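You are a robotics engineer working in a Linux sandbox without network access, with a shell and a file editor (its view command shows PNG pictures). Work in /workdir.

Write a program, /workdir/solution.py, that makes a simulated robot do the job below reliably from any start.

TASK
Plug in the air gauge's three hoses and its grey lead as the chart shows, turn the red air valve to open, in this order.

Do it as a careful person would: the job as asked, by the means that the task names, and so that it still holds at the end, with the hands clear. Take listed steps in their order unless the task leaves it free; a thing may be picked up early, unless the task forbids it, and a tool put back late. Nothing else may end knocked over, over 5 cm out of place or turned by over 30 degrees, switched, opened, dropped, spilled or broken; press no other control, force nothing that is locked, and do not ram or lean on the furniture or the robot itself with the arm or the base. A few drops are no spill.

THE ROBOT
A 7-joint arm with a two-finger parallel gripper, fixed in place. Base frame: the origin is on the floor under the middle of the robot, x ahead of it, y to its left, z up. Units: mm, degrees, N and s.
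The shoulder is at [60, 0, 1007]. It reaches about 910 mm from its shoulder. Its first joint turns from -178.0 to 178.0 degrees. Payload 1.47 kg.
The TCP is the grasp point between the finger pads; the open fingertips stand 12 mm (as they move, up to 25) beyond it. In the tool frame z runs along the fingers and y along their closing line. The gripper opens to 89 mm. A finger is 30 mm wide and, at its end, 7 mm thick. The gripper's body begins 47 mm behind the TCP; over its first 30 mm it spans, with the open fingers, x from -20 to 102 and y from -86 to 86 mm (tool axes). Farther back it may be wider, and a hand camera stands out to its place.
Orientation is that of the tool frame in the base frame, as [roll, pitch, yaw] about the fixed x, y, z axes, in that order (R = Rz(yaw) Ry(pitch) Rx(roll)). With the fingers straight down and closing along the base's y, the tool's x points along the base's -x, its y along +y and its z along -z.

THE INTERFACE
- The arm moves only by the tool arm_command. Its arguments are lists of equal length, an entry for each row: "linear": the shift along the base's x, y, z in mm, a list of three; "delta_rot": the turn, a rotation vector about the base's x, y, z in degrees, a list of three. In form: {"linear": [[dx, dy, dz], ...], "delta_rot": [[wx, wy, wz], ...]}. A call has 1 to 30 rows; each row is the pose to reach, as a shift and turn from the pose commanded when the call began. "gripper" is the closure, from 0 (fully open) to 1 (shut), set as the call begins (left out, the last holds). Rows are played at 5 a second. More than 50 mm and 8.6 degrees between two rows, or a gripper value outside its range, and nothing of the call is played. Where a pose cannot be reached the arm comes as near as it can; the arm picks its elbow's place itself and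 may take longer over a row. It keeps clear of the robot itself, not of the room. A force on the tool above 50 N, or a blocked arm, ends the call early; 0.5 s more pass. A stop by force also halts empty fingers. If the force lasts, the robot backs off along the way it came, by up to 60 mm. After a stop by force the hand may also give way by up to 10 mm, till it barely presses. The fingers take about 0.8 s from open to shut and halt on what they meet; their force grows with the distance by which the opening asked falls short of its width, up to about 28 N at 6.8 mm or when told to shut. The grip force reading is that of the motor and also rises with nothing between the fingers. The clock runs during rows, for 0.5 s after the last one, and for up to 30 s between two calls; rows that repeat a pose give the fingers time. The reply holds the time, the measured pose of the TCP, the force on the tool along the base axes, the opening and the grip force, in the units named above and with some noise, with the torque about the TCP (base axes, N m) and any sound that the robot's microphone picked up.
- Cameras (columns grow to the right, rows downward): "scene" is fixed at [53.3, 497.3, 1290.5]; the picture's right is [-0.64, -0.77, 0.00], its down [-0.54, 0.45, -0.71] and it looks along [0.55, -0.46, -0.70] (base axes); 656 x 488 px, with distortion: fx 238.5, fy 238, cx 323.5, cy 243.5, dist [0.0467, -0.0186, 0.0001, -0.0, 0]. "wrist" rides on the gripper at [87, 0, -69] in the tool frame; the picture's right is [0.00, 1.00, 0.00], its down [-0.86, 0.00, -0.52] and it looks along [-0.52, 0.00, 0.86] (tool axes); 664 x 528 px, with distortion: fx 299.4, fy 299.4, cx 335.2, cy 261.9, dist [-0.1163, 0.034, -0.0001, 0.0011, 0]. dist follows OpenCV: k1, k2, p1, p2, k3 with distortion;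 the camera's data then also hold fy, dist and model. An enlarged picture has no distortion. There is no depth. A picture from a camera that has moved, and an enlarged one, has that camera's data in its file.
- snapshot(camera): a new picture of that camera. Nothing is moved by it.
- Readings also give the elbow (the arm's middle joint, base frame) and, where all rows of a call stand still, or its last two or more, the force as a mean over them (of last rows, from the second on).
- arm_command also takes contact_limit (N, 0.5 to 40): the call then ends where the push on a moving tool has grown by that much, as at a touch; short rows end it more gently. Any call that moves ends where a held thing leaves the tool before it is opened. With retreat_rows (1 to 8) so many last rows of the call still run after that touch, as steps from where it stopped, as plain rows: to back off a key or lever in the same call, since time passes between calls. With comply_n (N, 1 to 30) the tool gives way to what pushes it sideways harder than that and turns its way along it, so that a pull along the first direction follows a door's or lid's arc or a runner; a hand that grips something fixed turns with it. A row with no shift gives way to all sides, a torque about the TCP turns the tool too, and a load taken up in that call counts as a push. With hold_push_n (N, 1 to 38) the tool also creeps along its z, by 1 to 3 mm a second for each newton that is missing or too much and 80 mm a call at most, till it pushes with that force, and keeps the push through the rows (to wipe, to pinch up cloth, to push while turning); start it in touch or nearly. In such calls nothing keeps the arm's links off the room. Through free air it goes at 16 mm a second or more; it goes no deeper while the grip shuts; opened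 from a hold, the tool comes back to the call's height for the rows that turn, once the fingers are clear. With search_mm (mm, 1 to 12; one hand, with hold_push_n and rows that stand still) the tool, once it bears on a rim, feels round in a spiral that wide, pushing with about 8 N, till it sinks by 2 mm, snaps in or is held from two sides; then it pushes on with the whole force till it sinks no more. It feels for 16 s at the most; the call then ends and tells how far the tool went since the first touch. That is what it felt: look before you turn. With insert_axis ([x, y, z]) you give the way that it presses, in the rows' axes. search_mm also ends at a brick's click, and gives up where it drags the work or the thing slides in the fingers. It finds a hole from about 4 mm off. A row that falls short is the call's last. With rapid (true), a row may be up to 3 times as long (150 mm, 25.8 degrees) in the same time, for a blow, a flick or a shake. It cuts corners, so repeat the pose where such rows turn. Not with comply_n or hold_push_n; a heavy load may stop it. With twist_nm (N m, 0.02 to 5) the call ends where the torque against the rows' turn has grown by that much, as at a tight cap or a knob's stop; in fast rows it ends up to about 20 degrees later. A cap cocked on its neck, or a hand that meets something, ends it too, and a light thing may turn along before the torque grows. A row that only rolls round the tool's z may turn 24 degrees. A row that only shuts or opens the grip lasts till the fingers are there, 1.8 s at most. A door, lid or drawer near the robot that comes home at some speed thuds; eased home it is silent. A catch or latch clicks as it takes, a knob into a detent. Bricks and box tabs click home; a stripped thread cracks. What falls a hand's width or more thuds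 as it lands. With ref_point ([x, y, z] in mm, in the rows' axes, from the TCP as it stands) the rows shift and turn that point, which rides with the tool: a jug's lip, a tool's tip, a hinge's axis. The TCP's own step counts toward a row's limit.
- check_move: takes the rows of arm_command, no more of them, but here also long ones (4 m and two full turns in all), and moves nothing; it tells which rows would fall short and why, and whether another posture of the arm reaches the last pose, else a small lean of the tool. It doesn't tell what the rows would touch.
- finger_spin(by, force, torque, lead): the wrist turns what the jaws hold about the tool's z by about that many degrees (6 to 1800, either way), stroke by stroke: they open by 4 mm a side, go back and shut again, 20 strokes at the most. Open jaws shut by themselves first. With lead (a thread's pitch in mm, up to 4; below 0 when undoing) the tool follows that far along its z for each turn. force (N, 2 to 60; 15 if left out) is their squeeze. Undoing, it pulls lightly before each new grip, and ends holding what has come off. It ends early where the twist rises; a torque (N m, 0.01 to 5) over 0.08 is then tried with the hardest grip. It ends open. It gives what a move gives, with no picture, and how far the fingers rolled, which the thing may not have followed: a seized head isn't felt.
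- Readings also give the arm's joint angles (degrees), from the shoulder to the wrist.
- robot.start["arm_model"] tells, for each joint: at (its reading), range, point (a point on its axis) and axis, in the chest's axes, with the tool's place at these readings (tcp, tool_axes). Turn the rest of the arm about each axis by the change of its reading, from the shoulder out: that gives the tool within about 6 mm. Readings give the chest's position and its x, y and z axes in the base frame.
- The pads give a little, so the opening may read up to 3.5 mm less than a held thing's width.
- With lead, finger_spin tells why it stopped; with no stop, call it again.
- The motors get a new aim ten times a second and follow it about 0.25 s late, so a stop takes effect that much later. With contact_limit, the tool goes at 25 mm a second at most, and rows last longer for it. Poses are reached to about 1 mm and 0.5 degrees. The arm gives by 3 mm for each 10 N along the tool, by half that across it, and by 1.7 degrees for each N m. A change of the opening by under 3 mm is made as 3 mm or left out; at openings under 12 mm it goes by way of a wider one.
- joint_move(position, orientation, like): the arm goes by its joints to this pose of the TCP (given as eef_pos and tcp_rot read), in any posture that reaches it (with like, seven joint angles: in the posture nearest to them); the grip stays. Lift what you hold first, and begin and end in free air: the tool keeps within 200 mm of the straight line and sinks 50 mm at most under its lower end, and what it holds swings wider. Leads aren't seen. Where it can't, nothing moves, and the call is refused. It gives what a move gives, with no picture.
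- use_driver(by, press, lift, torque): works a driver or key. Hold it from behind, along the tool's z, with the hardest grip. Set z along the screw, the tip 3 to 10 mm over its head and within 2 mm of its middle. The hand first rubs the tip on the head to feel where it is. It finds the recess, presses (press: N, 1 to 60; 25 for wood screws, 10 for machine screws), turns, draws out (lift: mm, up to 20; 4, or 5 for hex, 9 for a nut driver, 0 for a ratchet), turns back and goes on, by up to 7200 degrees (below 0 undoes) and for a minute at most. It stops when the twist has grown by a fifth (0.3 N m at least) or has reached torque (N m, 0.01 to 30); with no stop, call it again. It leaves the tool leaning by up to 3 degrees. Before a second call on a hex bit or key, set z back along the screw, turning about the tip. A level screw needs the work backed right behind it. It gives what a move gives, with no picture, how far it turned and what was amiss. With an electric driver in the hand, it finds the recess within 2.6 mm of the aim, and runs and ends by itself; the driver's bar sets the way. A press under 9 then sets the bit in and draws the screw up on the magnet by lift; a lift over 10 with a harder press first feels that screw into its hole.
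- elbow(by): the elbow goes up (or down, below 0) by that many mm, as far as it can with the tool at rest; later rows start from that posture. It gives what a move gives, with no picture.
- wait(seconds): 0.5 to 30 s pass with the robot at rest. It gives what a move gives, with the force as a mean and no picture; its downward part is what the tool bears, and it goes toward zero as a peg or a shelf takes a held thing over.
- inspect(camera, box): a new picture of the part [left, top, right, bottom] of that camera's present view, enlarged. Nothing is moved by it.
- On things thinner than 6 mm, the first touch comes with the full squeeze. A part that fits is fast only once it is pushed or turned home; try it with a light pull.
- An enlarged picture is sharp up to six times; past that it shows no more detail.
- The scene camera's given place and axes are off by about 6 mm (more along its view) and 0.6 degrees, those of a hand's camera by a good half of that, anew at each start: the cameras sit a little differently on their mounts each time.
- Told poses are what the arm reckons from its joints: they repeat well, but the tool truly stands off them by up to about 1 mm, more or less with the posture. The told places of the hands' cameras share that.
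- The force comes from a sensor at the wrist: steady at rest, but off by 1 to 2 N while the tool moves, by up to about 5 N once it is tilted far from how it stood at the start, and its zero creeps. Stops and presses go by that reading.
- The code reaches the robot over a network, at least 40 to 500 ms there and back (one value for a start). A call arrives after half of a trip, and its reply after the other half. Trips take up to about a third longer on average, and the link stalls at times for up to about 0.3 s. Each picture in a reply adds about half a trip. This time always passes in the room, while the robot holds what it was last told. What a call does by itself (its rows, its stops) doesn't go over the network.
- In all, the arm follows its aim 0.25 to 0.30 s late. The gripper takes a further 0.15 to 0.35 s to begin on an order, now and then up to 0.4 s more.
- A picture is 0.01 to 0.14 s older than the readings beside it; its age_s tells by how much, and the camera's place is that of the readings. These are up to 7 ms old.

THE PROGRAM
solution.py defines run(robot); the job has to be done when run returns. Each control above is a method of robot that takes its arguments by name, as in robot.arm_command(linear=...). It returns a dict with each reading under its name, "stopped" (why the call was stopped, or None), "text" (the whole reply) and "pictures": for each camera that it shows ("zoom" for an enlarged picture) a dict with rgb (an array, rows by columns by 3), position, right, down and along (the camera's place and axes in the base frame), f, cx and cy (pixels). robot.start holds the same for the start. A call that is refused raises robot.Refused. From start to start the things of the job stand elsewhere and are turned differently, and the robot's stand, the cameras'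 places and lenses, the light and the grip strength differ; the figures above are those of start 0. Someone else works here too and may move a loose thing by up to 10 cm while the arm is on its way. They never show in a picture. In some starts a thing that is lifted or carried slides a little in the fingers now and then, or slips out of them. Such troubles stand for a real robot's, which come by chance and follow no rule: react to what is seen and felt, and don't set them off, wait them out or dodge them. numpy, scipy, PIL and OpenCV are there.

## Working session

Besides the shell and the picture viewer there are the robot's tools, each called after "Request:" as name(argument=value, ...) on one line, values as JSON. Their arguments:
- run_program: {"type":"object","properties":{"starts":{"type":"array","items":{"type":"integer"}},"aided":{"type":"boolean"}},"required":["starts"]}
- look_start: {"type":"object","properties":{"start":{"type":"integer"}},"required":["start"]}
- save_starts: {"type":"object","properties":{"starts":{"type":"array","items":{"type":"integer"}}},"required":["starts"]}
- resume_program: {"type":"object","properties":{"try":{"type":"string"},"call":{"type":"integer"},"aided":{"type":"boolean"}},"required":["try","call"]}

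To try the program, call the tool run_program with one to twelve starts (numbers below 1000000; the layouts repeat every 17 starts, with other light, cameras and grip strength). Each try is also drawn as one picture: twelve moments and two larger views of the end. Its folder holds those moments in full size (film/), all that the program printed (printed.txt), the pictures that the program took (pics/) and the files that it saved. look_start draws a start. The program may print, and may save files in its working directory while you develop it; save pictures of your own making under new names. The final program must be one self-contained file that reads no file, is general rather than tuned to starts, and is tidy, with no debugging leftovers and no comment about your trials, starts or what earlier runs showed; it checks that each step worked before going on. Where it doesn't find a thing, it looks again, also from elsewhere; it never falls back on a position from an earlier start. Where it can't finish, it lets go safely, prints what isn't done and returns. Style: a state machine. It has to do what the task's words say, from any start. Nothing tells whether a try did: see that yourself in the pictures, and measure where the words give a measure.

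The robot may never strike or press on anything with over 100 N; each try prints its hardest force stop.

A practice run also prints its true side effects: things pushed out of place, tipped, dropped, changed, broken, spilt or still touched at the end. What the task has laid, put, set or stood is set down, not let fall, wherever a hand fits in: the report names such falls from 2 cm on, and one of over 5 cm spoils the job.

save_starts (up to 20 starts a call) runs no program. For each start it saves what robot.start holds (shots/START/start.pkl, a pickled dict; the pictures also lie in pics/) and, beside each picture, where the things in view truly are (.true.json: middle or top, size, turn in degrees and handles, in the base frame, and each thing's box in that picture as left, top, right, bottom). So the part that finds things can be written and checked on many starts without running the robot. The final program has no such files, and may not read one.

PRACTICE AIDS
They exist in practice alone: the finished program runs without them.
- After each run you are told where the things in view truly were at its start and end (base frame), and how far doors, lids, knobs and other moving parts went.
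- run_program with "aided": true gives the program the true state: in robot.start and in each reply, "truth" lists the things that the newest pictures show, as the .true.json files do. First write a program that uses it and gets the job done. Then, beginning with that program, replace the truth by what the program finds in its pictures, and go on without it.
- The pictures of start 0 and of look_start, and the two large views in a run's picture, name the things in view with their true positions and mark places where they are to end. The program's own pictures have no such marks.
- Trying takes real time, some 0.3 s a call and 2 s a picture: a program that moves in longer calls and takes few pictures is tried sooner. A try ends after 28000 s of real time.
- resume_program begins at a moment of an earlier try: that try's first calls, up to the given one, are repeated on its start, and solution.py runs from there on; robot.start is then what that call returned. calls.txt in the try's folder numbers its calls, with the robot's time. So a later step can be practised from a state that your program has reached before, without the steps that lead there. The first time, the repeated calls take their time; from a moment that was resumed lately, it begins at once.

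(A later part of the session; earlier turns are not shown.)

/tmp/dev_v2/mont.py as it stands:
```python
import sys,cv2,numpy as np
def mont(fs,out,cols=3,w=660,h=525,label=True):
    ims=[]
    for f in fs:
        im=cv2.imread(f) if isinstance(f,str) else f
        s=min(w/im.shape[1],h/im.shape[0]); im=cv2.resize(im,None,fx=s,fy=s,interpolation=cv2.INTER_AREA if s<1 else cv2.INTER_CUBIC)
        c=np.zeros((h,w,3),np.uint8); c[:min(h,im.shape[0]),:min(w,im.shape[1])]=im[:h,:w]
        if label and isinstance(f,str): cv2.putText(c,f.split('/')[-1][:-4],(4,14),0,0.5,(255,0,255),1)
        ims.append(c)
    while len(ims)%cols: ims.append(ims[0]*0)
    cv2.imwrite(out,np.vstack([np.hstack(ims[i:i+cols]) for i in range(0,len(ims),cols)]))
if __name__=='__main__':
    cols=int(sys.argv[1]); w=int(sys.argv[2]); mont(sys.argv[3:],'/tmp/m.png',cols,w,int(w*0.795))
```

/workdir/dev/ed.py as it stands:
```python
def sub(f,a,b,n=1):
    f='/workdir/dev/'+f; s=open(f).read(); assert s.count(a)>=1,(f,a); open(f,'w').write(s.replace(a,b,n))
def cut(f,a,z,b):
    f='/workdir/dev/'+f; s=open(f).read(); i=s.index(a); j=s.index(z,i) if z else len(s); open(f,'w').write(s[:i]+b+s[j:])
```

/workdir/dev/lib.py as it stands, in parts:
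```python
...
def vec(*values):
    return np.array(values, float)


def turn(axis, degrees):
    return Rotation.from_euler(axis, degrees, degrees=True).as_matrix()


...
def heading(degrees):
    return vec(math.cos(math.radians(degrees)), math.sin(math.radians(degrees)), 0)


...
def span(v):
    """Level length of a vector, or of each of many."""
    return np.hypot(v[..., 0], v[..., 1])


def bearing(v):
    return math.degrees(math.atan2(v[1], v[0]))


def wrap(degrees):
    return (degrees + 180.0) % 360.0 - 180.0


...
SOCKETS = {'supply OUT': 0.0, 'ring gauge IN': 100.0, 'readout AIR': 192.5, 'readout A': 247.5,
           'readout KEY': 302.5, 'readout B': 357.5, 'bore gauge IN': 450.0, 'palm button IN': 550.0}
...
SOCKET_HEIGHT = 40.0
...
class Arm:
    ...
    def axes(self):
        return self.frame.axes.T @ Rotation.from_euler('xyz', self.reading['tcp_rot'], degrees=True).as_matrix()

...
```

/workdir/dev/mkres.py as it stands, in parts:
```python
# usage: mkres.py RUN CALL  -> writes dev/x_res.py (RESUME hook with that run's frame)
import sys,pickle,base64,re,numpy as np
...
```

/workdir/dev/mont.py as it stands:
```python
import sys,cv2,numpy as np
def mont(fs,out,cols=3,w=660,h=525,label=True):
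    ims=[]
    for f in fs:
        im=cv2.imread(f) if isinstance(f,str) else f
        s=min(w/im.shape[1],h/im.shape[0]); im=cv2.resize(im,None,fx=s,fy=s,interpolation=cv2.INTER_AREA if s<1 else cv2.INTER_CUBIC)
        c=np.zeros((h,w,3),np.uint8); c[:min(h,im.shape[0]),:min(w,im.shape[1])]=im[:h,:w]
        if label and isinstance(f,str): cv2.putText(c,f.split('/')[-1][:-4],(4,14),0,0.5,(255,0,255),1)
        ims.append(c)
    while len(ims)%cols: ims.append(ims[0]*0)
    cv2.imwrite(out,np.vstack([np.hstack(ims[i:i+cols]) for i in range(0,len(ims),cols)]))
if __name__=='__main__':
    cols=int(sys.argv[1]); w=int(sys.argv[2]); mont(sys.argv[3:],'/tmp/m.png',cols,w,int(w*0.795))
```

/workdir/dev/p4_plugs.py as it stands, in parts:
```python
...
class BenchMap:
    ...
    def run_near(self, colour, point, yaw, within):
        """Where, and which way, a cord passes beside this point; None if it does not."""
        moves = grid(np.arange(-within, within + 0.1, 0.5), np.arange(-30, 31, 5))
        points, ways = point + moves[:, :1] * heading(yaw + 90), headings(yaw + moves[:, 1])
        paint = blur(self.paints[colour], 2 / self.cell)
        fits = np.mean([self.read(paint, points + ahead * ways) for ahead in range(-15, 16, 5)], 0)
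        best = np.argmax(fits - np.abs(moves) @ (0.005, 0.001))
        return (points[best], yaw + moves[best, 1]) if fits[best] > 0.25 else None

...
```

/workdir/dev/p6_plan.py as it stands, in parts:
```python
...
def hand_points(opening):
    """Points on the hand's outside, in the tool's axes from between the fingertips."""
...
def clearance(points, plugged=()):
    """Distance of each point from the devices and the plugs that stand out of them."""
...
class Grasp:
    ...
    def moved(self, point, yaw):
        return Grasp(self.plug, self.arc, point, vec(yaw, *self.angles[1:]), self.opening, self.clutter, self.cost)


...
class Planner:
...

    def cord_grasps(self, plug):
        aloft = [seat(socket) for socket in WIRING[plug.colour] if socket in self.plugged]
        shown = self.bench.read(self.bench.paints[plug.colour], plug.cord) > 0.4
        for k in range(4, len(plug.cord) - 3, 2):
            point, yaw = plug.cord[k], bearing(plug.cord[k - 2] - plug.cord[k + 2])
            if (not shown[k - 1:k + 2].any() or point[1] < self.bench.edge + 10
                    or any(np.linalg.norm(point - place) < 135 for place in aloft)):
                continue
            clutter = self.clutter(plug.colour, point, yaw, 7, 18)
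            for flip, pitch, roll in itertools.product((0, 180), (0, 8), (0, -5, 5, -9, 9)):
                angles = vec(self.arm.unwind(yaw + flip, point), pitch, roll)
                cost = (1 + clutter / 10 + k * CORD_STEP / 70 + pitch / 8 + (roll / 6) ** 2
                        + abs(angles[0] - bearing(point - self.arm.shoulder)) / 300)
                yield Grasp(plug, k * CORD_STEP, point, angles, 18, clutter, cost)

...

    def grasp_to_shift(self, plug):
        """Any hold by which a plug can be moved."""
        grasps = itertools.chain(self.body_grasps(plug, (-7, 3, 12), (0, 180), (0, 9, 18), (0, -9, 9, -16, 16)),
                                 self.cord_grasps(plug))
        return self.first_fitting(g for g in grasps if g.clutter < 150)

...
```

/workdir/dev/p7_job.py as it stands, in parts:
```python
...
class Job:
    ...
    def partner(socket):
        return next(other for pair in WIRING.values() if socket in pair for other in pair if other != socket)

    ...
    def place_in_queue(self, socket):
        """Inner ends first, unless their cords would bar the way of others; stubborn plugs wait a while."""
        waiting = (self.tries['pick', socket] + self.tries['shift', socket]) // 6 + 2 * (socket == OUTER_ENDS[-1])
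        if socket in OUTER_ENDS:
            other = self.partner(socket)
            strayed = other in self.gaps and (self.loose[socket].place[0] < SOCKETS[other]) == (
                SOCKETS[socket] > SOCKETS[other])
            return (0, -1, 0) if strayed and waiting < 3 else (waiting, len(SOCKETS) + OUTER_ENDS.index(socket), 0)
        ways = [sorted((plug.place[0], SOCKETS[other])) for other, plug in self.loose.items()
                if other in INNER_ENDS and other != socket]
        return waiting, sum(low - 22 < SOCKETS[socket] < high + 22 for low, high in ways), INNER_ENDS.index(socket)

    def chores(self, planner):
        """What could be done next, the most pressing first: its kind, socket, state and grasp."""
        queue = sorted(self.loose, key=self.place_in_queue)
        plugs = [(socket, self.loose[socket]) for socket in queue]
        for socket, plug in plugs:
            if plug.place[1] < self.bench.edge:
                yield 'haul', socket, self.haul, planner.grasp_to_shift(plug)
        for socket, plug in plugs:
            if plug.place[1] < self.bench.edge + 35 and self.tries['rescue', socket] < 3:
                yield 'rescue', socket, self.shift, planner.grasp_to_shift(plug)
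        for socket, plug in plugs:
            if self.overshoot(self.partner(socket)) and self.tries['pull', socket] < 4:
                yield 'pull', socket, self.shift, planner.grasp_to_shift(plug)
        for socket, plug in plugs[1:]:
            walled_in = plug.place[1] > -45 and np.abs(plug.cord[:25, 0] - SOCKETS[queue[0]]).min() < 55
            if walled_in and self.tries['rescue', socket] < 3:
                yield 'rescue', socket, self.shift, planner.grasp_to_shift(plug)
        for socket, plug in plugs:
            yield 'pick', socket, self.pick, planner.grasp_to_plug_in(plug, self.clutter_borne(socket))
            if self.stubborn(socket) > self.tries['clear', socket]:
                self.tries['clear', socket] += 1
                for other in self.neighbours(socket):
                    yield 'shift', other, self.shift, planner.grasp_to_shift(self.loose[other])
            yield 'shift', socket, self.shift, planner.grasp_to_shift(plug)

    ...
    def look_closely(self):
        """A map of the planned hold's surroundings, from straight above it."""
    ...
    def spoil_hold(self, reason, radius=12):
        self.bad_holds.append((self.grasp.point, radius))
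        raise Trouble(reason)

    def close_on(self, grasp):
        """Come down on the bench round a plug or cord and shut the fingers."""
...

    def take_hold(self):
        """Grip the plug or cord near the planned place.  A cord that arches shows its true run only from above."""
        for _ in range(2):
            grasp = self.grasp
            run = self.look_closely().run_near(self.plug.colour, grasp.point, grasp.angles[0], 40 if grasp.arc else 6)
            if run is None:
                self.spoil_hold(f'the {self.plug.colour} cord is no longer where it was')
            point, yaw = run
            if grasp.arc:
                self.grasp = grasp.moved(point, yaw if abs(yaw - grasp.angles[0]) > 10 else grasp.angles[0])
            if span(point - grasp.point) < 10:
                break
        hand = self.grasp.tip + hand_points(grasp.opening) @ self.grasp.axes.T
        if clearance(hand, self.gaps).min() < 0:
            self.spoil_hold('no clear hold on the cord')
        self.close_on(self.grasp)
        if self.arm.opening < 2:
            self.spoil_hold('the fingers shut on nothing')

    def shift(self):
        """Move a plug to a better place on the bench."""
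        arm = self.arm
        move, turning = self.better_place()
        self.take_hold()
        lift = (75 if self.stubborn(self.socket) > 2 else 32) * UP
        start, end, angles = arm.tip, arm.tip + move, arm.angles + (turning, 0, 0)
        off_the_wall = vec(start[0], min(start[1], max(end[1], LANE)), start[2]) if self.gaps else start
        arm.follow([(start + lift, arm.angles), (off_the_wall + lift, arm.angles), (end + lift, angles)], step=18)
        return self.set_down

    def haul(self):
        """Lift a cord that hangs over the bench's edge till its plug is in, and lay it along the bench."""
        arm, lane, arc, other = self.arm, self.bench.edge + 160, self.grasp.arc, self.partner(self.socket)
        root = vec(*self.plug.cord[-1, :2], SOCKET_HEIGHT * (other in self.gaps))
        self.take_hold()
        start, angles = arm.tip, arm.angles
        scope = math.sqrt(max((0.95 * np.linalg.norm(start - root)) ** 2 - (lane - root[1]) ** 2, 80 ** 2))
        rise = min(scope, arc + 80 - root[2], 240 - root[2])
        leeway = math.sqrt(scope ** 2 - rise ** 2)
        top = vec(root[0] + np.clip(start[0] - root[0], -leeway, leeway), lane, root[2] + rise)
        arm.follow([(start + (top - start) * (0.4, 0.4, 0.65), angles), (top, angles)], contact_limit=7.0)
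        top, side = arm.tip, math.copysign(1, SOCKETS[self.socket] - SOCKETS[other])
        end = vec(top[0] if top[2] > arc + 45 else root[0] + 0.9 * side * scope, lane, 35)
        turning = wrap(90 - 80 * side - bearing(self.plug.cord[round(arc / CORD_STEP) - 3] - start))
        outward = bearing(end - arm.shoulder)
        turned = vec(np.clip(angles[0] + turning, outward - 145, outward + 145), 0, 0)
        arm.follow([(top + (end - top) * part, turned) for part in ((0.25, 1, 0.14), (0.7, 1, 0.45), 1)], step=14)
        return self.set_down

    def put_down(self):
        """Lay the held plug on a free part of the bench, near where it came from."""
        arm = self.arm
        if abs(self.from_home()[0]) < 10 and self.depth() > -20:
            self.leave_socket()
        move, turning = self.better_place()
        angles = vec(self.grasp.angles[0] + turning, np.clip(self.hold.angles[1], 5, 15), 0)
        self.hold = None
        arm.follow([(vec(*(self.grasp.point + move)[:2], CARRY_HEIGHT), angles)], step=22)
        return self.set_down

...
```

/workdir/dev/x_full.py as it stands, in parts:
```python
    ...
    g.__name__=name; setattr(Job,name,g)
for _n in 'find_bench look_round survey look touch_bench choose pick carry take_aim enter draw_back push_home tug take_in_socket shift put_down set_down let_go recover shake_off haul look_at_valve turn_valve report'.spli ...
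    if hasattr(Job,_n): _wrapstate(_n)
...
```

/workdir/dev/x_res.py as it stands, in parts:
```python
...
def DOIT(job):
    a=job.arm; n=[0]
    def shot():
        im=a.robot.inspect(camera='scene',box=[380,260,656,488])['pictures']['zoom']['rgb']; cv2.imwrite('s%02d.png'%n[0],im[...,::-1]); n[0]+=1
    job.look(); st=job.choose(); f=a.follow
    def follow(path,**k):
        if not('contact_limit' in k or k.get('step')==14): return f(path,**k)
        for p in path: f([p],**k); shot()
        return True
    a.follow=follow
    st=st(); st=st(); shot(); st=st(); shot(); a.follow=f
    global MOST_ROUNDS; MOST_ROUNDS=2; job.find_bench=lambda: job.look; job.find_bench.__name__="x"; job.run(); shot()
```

```bash
cd /workdir && python3 dev/mont.py 5 390 runs/025_start22/s0*.png runs/025_start22/map0[234].png;  grep -A12 "== haul" runs/025_start22/log.txt | cut -c1-130; python3 dev/ins.py runs/025_start22
```

```text
== haul bore gauge IN yellow [276 -473] -97 arc 204.0 [88 0 0] open 18 clutter 6
  #15 t243 [302.5 -309.7 94.4] [88.1 12.2 0.1] F [-0.2 0.6 -0.1] w 18.5  J [36 -23 -40 158 -11 32 -37] 
  #18 t244 [302.4 -244.3 24.0] [88.1 -0.2 0.0] F [-0.2 0.2 -0.1] w 18.5  J [46 9 -36 142 10 31 -41] 
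  #19 t246 [302.4 -244.5 24.2] [88.1 -0.1 0.0] F [-0.2 0.1 -0.2] w 18.5  J [46 9 -36 142 10 31 -41] 
  #20 t248 [302.8 -244.1 0.2] [88.1 -0.1 0.0] F [-0.2 0.2 0.6] w 18.5  J [44 14 -33 142 16 28 -46] stopped in row 11: the force on
  #21 t250 [302.7 -244.2 0.2] [88.1 -0.1 0.0] F [-0.4 -0.1 0.2] w 3.5  J [44 14 -33 142 16 28 -46] 
  #22 t258 [324.4 -186.9 153.0] [88.1 -0.1 0.0] F [-0.1 0.2 -0.6] w 3.5  J [46 3 -35 123 2 55 -34] 
  #24 t263 [350.8 -119.4 217.2] [88.1 -0.3 0.0] F [0.1 1.0 -6.3] w 3.8  J [42 14 -33 99 8 69 -36] stopped in row 3: the force on t
  #26 t267 [396.2 -101.3 192.9] [190.1 0.3 0.1] F [-0.1 -0.2 -0.2] w 3.5  J [26 22 -20 91 8 69 -140] 
  #28 t269 [479.2 -101.5 135.2] [190.1 0.1 -0.1] F [0.1 -0.4 0.2] w 3.8  J [17 36 -19 80 12 66 -148] 
  #30 t272 [534.1 -101.8 35.4] [190.0 0.1 -0.1] F [0.1 -0.4 0.2] w 3.8  J [12 51 -18 72 16 60 -153] 
== set_down
  #32 t274 [533.9 -101.8 35.4] [190.0 0.1 -0.1] F [0.0 -0.3 0.2] w 3.8  J [12 51 -18 72 16 60 -153] 
--
== haul bore gauge IN yellow [607 -355] -28 arc 216.0 [103 0 0] open 18 clutter 0
  #53 t304 [417.3 -296.3 94.8] [102.3 12.0 0.2] F [-0.2 0.6 -0.5] w 17.5  J [13 3 -24 135 19 40 -83] 
  #56 t306 [412.1 -230.5 23.2] [123.2 0.1 -0.1] F [0.2 0.4 0.0] w 17.5  J [20 21 -20 124 12 37 -87] 
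  #57 t308 [412.2 -230.7 23.4] [123.1 0.1 -0.2] F [0.2 0.4 0.0] w 17.5  J [20 21 -20 124 12 36 -87] 
  #58 t310 [412.0 -230.4 -0.0] [123.1 0.1 -0.1] F [-0.4 -0.2 0.3] w 17.5  J [19 24 -19 124 14 33 -88] stopped in row 12: the force
  #59 t313 [412.0 -230.4 -0.0] [123.1 0.1 -0.1] F [-0.4 -0.0 -0.1] w 3.1  J [19 24 -19 124 14 33 -88] 
  #60 t320 [387.1 -174.5 146.2] [123.1 -0.3 0.1] F [-0.8 3.6 -4.6] w 3.1  J [24 12 -19 112 4 56 -75] stopped in row 5: the force o
  #61 t325 [523.7 -102.9 36.7] [190.9 0.3 -0.1] F [-0.3 -0.5 -0.1] w 3.1  J [6 48 -8 75 7 58 -149] 
== set_down
  #62 t326 [523.7 -102.9 36.9] [190.9 0.3 -0.1] F [-0.3 -0.4 -0.2] w 3.1  J [6 48 -8 75 7 58 -149] 
  #63 t329 [523.3 -102.8 1.9] [190.9 0.3 -0.1] F [0.1 0.4 0.2] w 3.1  J [6 51 -7 76 7 54 -149] 
== let_go
  #64 t331 [523.3 -103.0 1.9] [190.9 0.3 -0.1] F [0.1 0.3 0.1] w 18.5  J [6 51 -7 76 7 54 -149] 
runs/025_start22
  #15 haul bore IN yellow [276 -473] -97 arc 204.0 [88 0 0]
  #53 haul bore IN yellow [607 -355] -28 arc 216.0 [103 0 0]
```

View /tmp/m.png

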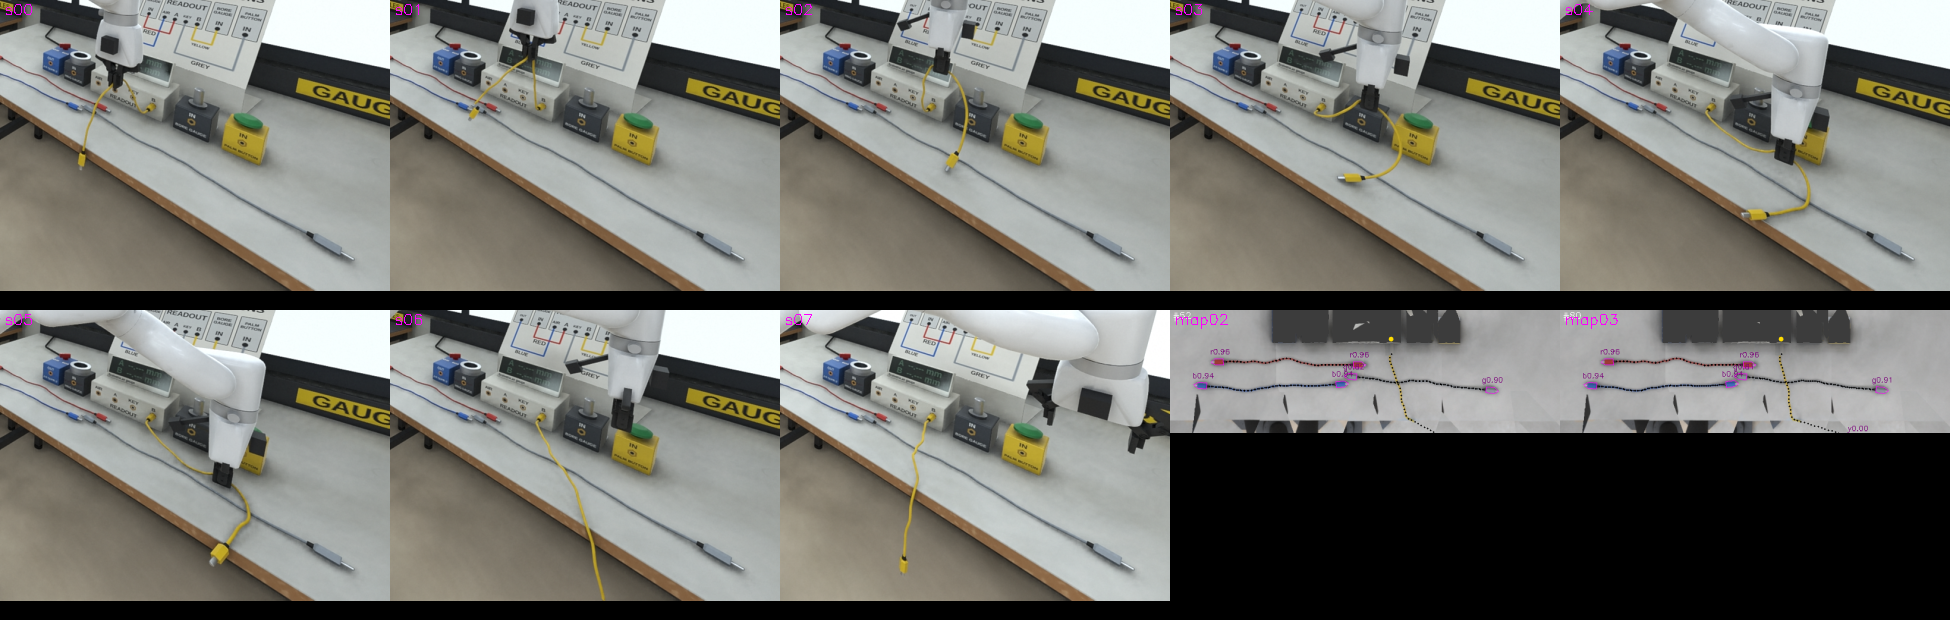

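```bash
cd /workdir
python3 - <<'E'
import sys; sys.path.insert(0,'dev')
from ed import *
f='p7_job.py'
cut(f,"    def take_hold(self):","    def shift(self):",
'''    def sight_hold(self):
        """Bring the planned hold onto its cord, which may arch and shows its true run only from above."""
        for _ in range(2):
            grasp = self.grasp
            run = self.look_closely().run_near(self.plug.colour, grasp.point, grasp.angles[0], 40 if grasp.arc else 6)
            if run is None:
                self.spoil_hold(f'the {self.plug.colour} cord is no longer where it was')
            point, yaw = run
            if grasp.arc:
                self.grasp = grasp.moved(point, yaw if abs(yaw - grasp.angles[0]) > 10 else grasp.angles[0])
            if span(point - grasp.point) < 10:
                break

    def take_hold(self):
        self.sight_hold()
        grasp = self.grasp
        if clearance(grasp.tip + hand_points(grasp.opening) @ grasp.axes.T, self.gaps).min() < 0:
            self.spoil_hold('no clear hold on the cord')
        self.close_on(grasp)
        if self.arm.opening < 2:
            self.spoil_hold('the fingers shut on nothing')

''')
cut(f,"    def haul(self):","    def put_down(self):",
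'''    def outer_side(self, socket):
        """1 for the right-hand socket of a cord, -1 for its left-hand one."""
        return math.copysign(1, SOCKETS[socket] - SOCKETS[self.partner(socket)])

    def haul(self):
        """Take a cord where it hangs over the bench's edge, and lift it till its plug is in."""
        arm, lane, arc = self.arm, self.bench.edge + 160, self.grasp.arc
        root = vec(*self.plug.cord[-1, :2], SOCKET_HEIGHT * (self.partner(self.socket) in self.gaps))
        self.sight_hold()
        point, yaw = self.grasp.point, self.grasp.angles[0]
        slope = heading(yaw)[1]
        if arc and abs(slope) > 0.6:
            along = np.clip((self.bench.edge + 13 - point[1]) / slope, -30, 30)
            self.grasp = self.grasp.moved(point + along * heading(yaw), yaw)
        self.take_hold()
        start, angles = arm.tip, arm.angles
        scope = math.sqrt(max((0.95 * np.linalg.norm(start - root)) ** 2 - (lane - root[1]) ** 2, 80 ** 2))
        rise = min(scope, arc + 80 - root[2], 240 - root[2])
        leeway = math.sqrt(scope ** 2 - rise ** 2)
        top = vec(root[0] + np.clip(start[0] - root[0], -leeway, leeway), lane, root[2] + rise)
        arm.follow([(start + (top - start) * (0.4, 0.4, 0.65), angles), (top, angles)], contact_limit=7.0)
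        return self.lay_in

    def lay_in(self):
        """Lay a hauled cord along the bench, curved away from the edge if it is long."""
        arm, top, side = self.arm, self.arm.tip, self.outer_side(self.socket)
        long = top[2] < self.grasp.arc + 45
        end = vec(top[0] + 140 * side * long, self.bench.edge + 125, 35)
        outwards = self.grasp.angles[0] + 180 * (heading(self.grasp.angles[0])[1] > 0)
        turning = wrap(90 - side * (50 if long else 85) - outwards)
        outward = bearing(end - arm.shoulder)
        turned = vec(np.clip(arm.angles[0] + turning, outward - 148, outward + 148), 0, 0)
        parts = (0.3, -0.5, 0.14), (0.7, 0.3, 0.45), 1
        arm.follow([(top + (end - top) * part, turned) for part in parts], step=14)
        return self.set_down

''')
sub(f,"yield 'haul', socket, self.haul, planner.grasp_to_shift(plug)","yield 'haul', socket, self.haul, planner.grasp_to_shift(plug, 130 * self.outer_side(socket))")
sub(f,"""            strayed = other in self.gaps and (self.loose[socket].place[0] < SOCKETS[other]) == (
                SOCKETS[socket] > SOCKETS[other])
""","""            strayed = other in self.gaps and (self.loose[socket].place[0] - SOCKETS[other]) * self.outer_side(socket) < 0
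""")
sub('p6_plan.py',"def cord_grasps(self, plug):","def cord_grasps(self, plug, turning):")
sub('p6_plan.py',"abs(angles[0] - bearing(point - self.arm.shoulder)) / 300","abs(angles[0] + turning - bearing(point - self.arm.shoulder)) / 300")
sub('p6_plan.py','''def grasp_to_shift(self, plug):
        """Any hold by which a plug can be moved."""''','''def grasp_to_shift(self, plug, turning=0):
        """Any hold by which a plug can be moved, best one that leaves the wrist room for this turn."""''')
sub('p6_plan.py',"self.cord_grasps(plug))","self.cord_grasps(plug, turning))")
sub('p4_plugs.py',"np.arange(-30, 31, 5))\n        points, ways","np.arange(-40, 41, 5))\n        points, ways")
sub('x_full.py',"shake_off haul","shake_off lay_in haul")
sub('x_res.py',"st=st(); st=st(); shot();","st=st(); st=st(); st=st(); shot();")
E
dev/build.sh dbg.py x_full.py x_res.py
```

```text
(no output)
```

Request:
resume_program(try="018_start22", call=130)

```text
start 22: the program ran to its end; ended at 369 s after 92 calls; force stops 0; side effects: none; picture: runs/026_start22/film.png
truly, at the start (base frame, mm): blue hose middle [355.0, 249.0, 743.0]; blue hose plug middle [168.0, 390.0, 747.0], turned 52.0 degrees; blue hose plug middle [547.0, 114.0, 747.0], turned 53.0 degrees; red hose middle [410.0, 340.0, 743.0]; red hose plug middle [234.0, 494.0, 747.0], turned 49.0 degrees; red hose plug middle [585.0, 185.0, 747.0], turned 49.0 degrees; yellow hose middle [557.0, 81.0, 743.0]; yellow hose plug middle [432.0, 279.0, 747.0], turned 32.0 degrees; yellow hose plug middle [682.0, -117.0, 747.0], turned 32.0 degrees; grey lead middle [644.0, 34.0, 743.0]; grey lead plug middle [495.0, 214.0, 747.0], turned 40.0 degrees; grey lead plug middle [794.0, -146.0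, 747.0], turned 40.0 degrees; red air valve middle [485.0, 522.0, 825.0], turned to 0.0 degrees (shut 0.0, open 90.0)
truly, at the end (base frame, mm): blue hose middle [280.0, 377.0, 743.0]; blue hose plug middle [453.0, 220.0, 747.0], turned 49.0 degrees; red hose middle [379.0, 395.0, 743.0]; red hose plug middle [215.0, 561.0, 747.0], turned 47.0 degrees; red hose plug middle [540.0, 225.0, 747.0], turned 44.0 degrees; yellow hose middle [546.0, 29.0, 725.0]; yellow hose plug middle [659.0, 188.0, 780.0], turned -44.0 degrees; yellow hose plug middle [507.0, -33.0, 548.0], turned -68.0 degrees; grey lead middle [646.0, 39.0, 743.0]; grey lead plug middle [494.0, 216.0, 747.0], turned 42.0 degrees; grey lead plug middle [791.0, -144.0, 747.0], turned 40.0 degrees; red air valve middle [485.0, 522.0, 825.0], turned to 0.0 degrees (shut 0.0, open 90.0)
truly, parts that move: red air valve turns from 0 (shut) to 90 (open) degrees: 0 at the start, 0 to 0 on the way, 0 at the end
not done: no plug is home in supply OUT
not done: no plug is home in ring gauge IN
not done: no plug is home in readout AIR
not done: no plug is home in readout A
not done: no plug is home in readout KEY
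not done: no plug is home in readout B
not done: no plug is home in bore gauge IN
not done: no plug is home in palm button IN
not done: the air valve is not open
```

```bash
cd /workdir && python3 dev/mont.py 5 390 runs/026_start22/s0*.png runs/026_start22/map0[234].png;  grep -A14 "== haul" runs/026_start22/log.txt | cut -c1-130; python3 dev/ins.py runs/026_start22
```

```text
== haul bore gauge IN yellow [274 -472] -97 arc 204.0 [-94 0 0] open 18 clutter 0
  #15 t244 [202.5 -163.0 125.3] [-53.3 13.9 0.2] F [-0.4 -0.4 -0.3] w 18.5  J [26 6 6 123 -13 61 138] 
  #16 t246 [307.9 -179.3 95.2] [-93.9 12.2 0.1] F [-0.4 0.3 0.2] w 18.5  J [25 15 -10 115 -3 61 156] 
  #18 t248 [306.9 -182.6 94.5] [-93.8 11.6 -0.2] F [-0.5 0.1 0.0] w 18.5  J [25 14 -10 116 -3 60 156] 
  #21 t250 [301.9 -249.1 24.1] [-93.9 0.4 0.3] F [-0.6 0.0 -0.5] w 18.5  J [21 7 -12 143 2 30 147] 
  #22 t251 [301.9 -248.9 24.3] [-93.9 0.4 0.3] F [-0.5 -0.0 -0.5] w 18.5  J [21 7 -12 143 2 31 147] 
  #23 t254 [302.8 -247.6 0.2] [-93.9 0.4 0.3] F [0.0 -0.1 1.0] w 18.5  J [21 11 -11 143 4 26 145] stopped in row 11: the force on 
  #24 t256 [302.7 -247.5 0.2] [-93.9 0.1 -0.1] F [0.1 0.1 0.4] w 3.5  J [20 11 -11 143 5 26 144] 
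  #25 t264 [324.6 -189.0 156.0] [-93.9 0.1 -0.1] F [0.5 0.2 -0.2] w 3.5  J [22 2 -10 123 0 56 149] 
  #27 t269 [351.4 -117.2 222.4] [-93.9 0.2 -0.1] F [-0.0 1.6 -5.6] w 3.5  J [22 13 -10 98 2 70 150] stopped in row 3: the force on
== lay_in
  #29 t274 [393.1 -108.2 197.4] [40.0 -0.3 0.2] F [0.5 -0.2 -0.1] w 3.5  J [7 20 3 92 -1 68 15] 
  #31 t276 [449.5 -122.7 138.4] [39.9 0.1 0.2] F [0.5 -0.1 0.2] w 3.5  J [3 26 2 92 -1 61 10] 
  #33 t279 [491.4 -136.9 34.6] [40.3 0.2 -0.3] F [0.4 0.0 0.5] w 3.5  J [0 38 1 92 -1 50 6] 
== set_down
--
== haul bore gauge IN yellow [606 -273] -3 arc 228.0 [-80 0 0] open 18 clutter 0
  #58 t314 [400.2 -156.2 119.8] [-59.8 13.1 0.2] F [0.0 0.2 0.6] w 18.5  J [32 23 -23 103 -4 61 116] 
  #59 t316 [366.2 -160.6 94.1] [-80.0 12.1 -0.1] F [0.2 0.5 -0.6] w 18.5  J [34 24 -24 106 1 61 135] 
  #61 t318 [378.5 -183.8 95.0] [-79.9 12.1 -0.1] F [-0.3 0.0 -0.0] w 18.5  J [33 22 -25 109 0 60 133] 
  #64 t320 [399.5 -247.2 24.3] [-40.2 -0.4 -0.1] F [-0.1 0.2 -0.3] w 18.5  J [20 18 -21 129 11 36 76] 
  #65 t322 [399.5 -247.0 24.6] [-40.2 -0.3 -0.1] F [-0.0 0.3 -0.3] w 18.5  J [20 18 -21 129 11 36 76] 
  #66 t324 [400.0 -245.7 -0.1] [-40.2 -0.3 -0.1] F [-0.1 -0.5 0.6] w 18.5  J [19 21 -19 128 14 32 74] stopped in row 11: the force
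  #67 t326 [399.9 -245.9 -0.1] [-40.2 -0.3 -0.1] F [-0.3 -0.9 0.1] w 3.5  J [19 21 -19 128 14 32 74] 
  #68 t334 [381.7 -186.9 146.1] [-40.0 0.1 -0.3] F [-0.2 2.4 -3.1] w 3.5  J [25 10 -20 115 4 56 88] stopped in row 5: the force on
== lay_in
  #69 t339 [521.4 -136.8 35.6] [39.8 -0.1 0.1] F [-0.3 -0.5 0.3] w 3.5  J [8 43 -12 84 10 54 -2] 
== set_down
  #70 t341 [521.5 -137.2 35.6] [39.8 -0.1 0.0] F [-0.3 -0.5 0.3] w 3.5  J [8 43 -12 85 10 54 -2] 
  #71 t344 [521.7 -136.5 3.8] [39.9 -0.1 0.1] F [-0.0 0.4 2.3] w 3.5  J [7 46 -11 85 10 50 -2] 
== let_go
runs/026_start22
  #15 haul bore IN yellow [274 -472] -97 arc 204.0 [-94 0 0]
  #58 haul bore IN yellow [606 -273] -3 arc 228.0 [-80 0 0]
```

View /tmp/m.png

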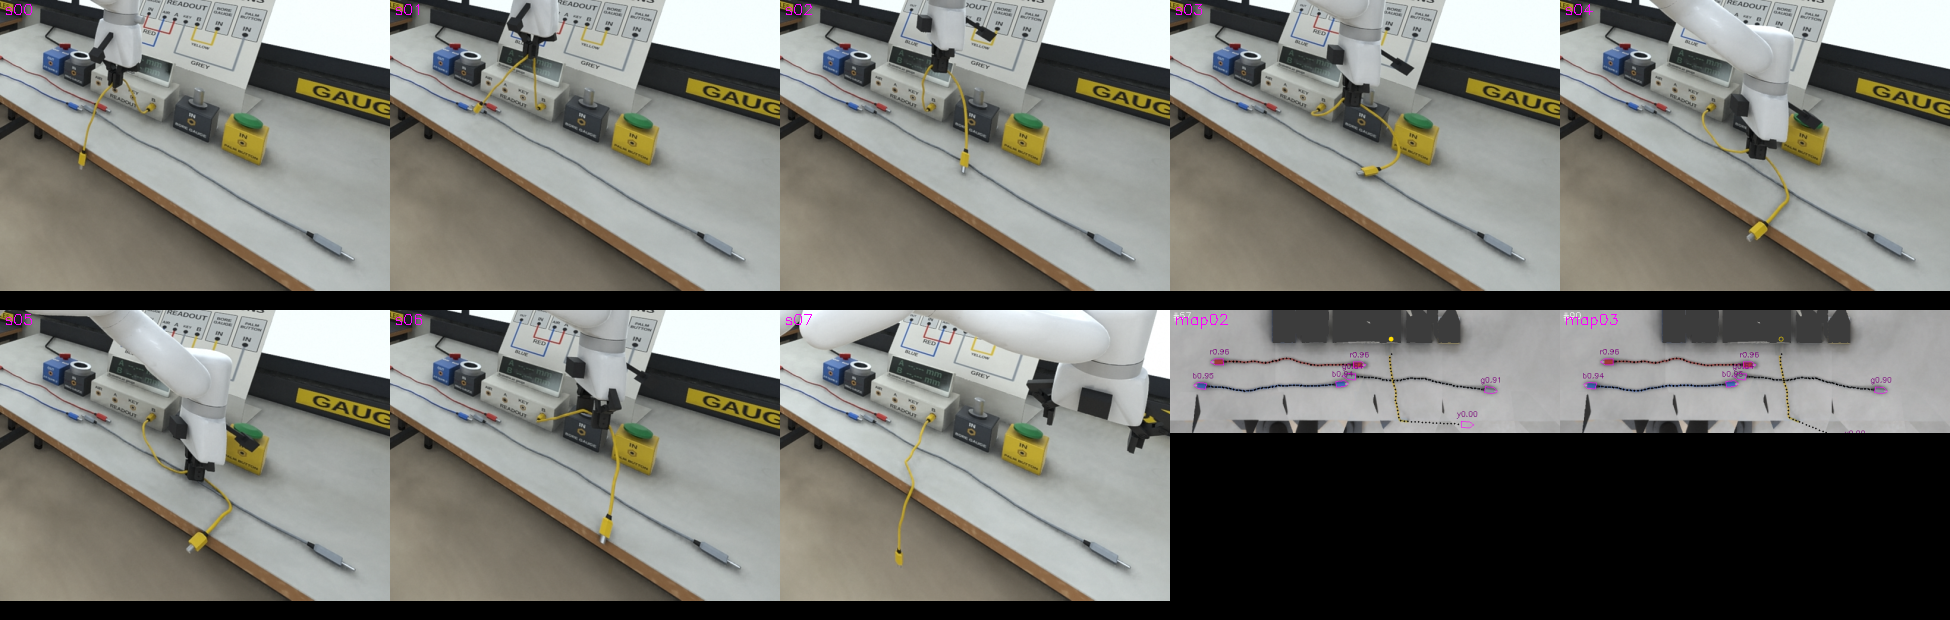

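```bash
cd /workdir && ls dev && wc -l dev/p*.py && cat dev/build.sh
```

```text
base0.py
build.sh
cam.py
dbg.py
ed.py
frames.json
inhand_data.py
ins.py
layouts.py
lib.py
maps.py
mkres.py
mont.py
p1_geom.py
p2_bench.py
p3_survey.py
p4_plugs.py
p4z_inhand.py
p5_arm.py
p6_plan.py
p7_job.py
pr.sh
t_ba.py
t_choose.py
t_col.py
t_hand.py
t_plug.py
t_row.py
t_run.py
t_seat.py
t_shape.py
t_sock.py
x_cord.py
x_full.py
x_res.py
x_survey.py
  158 dev/p1_geom.py
   88 dev/p2_bench.py
   83 dev/p3_survey.py
  178 dev/p4_plugs.py
  101 dev/p4z_inhand.py
  186 dev/p5_arm.py
  171 dev/p6_plan.py
  617 dev/p7_job.py
 1582 total
#!/bin/bash
# usage: build.sh [tail.py ...]
cd /workdir/dev; cat p[0-9]*.py > lib.py; cat lib.py "$@" > ../solution.py
```

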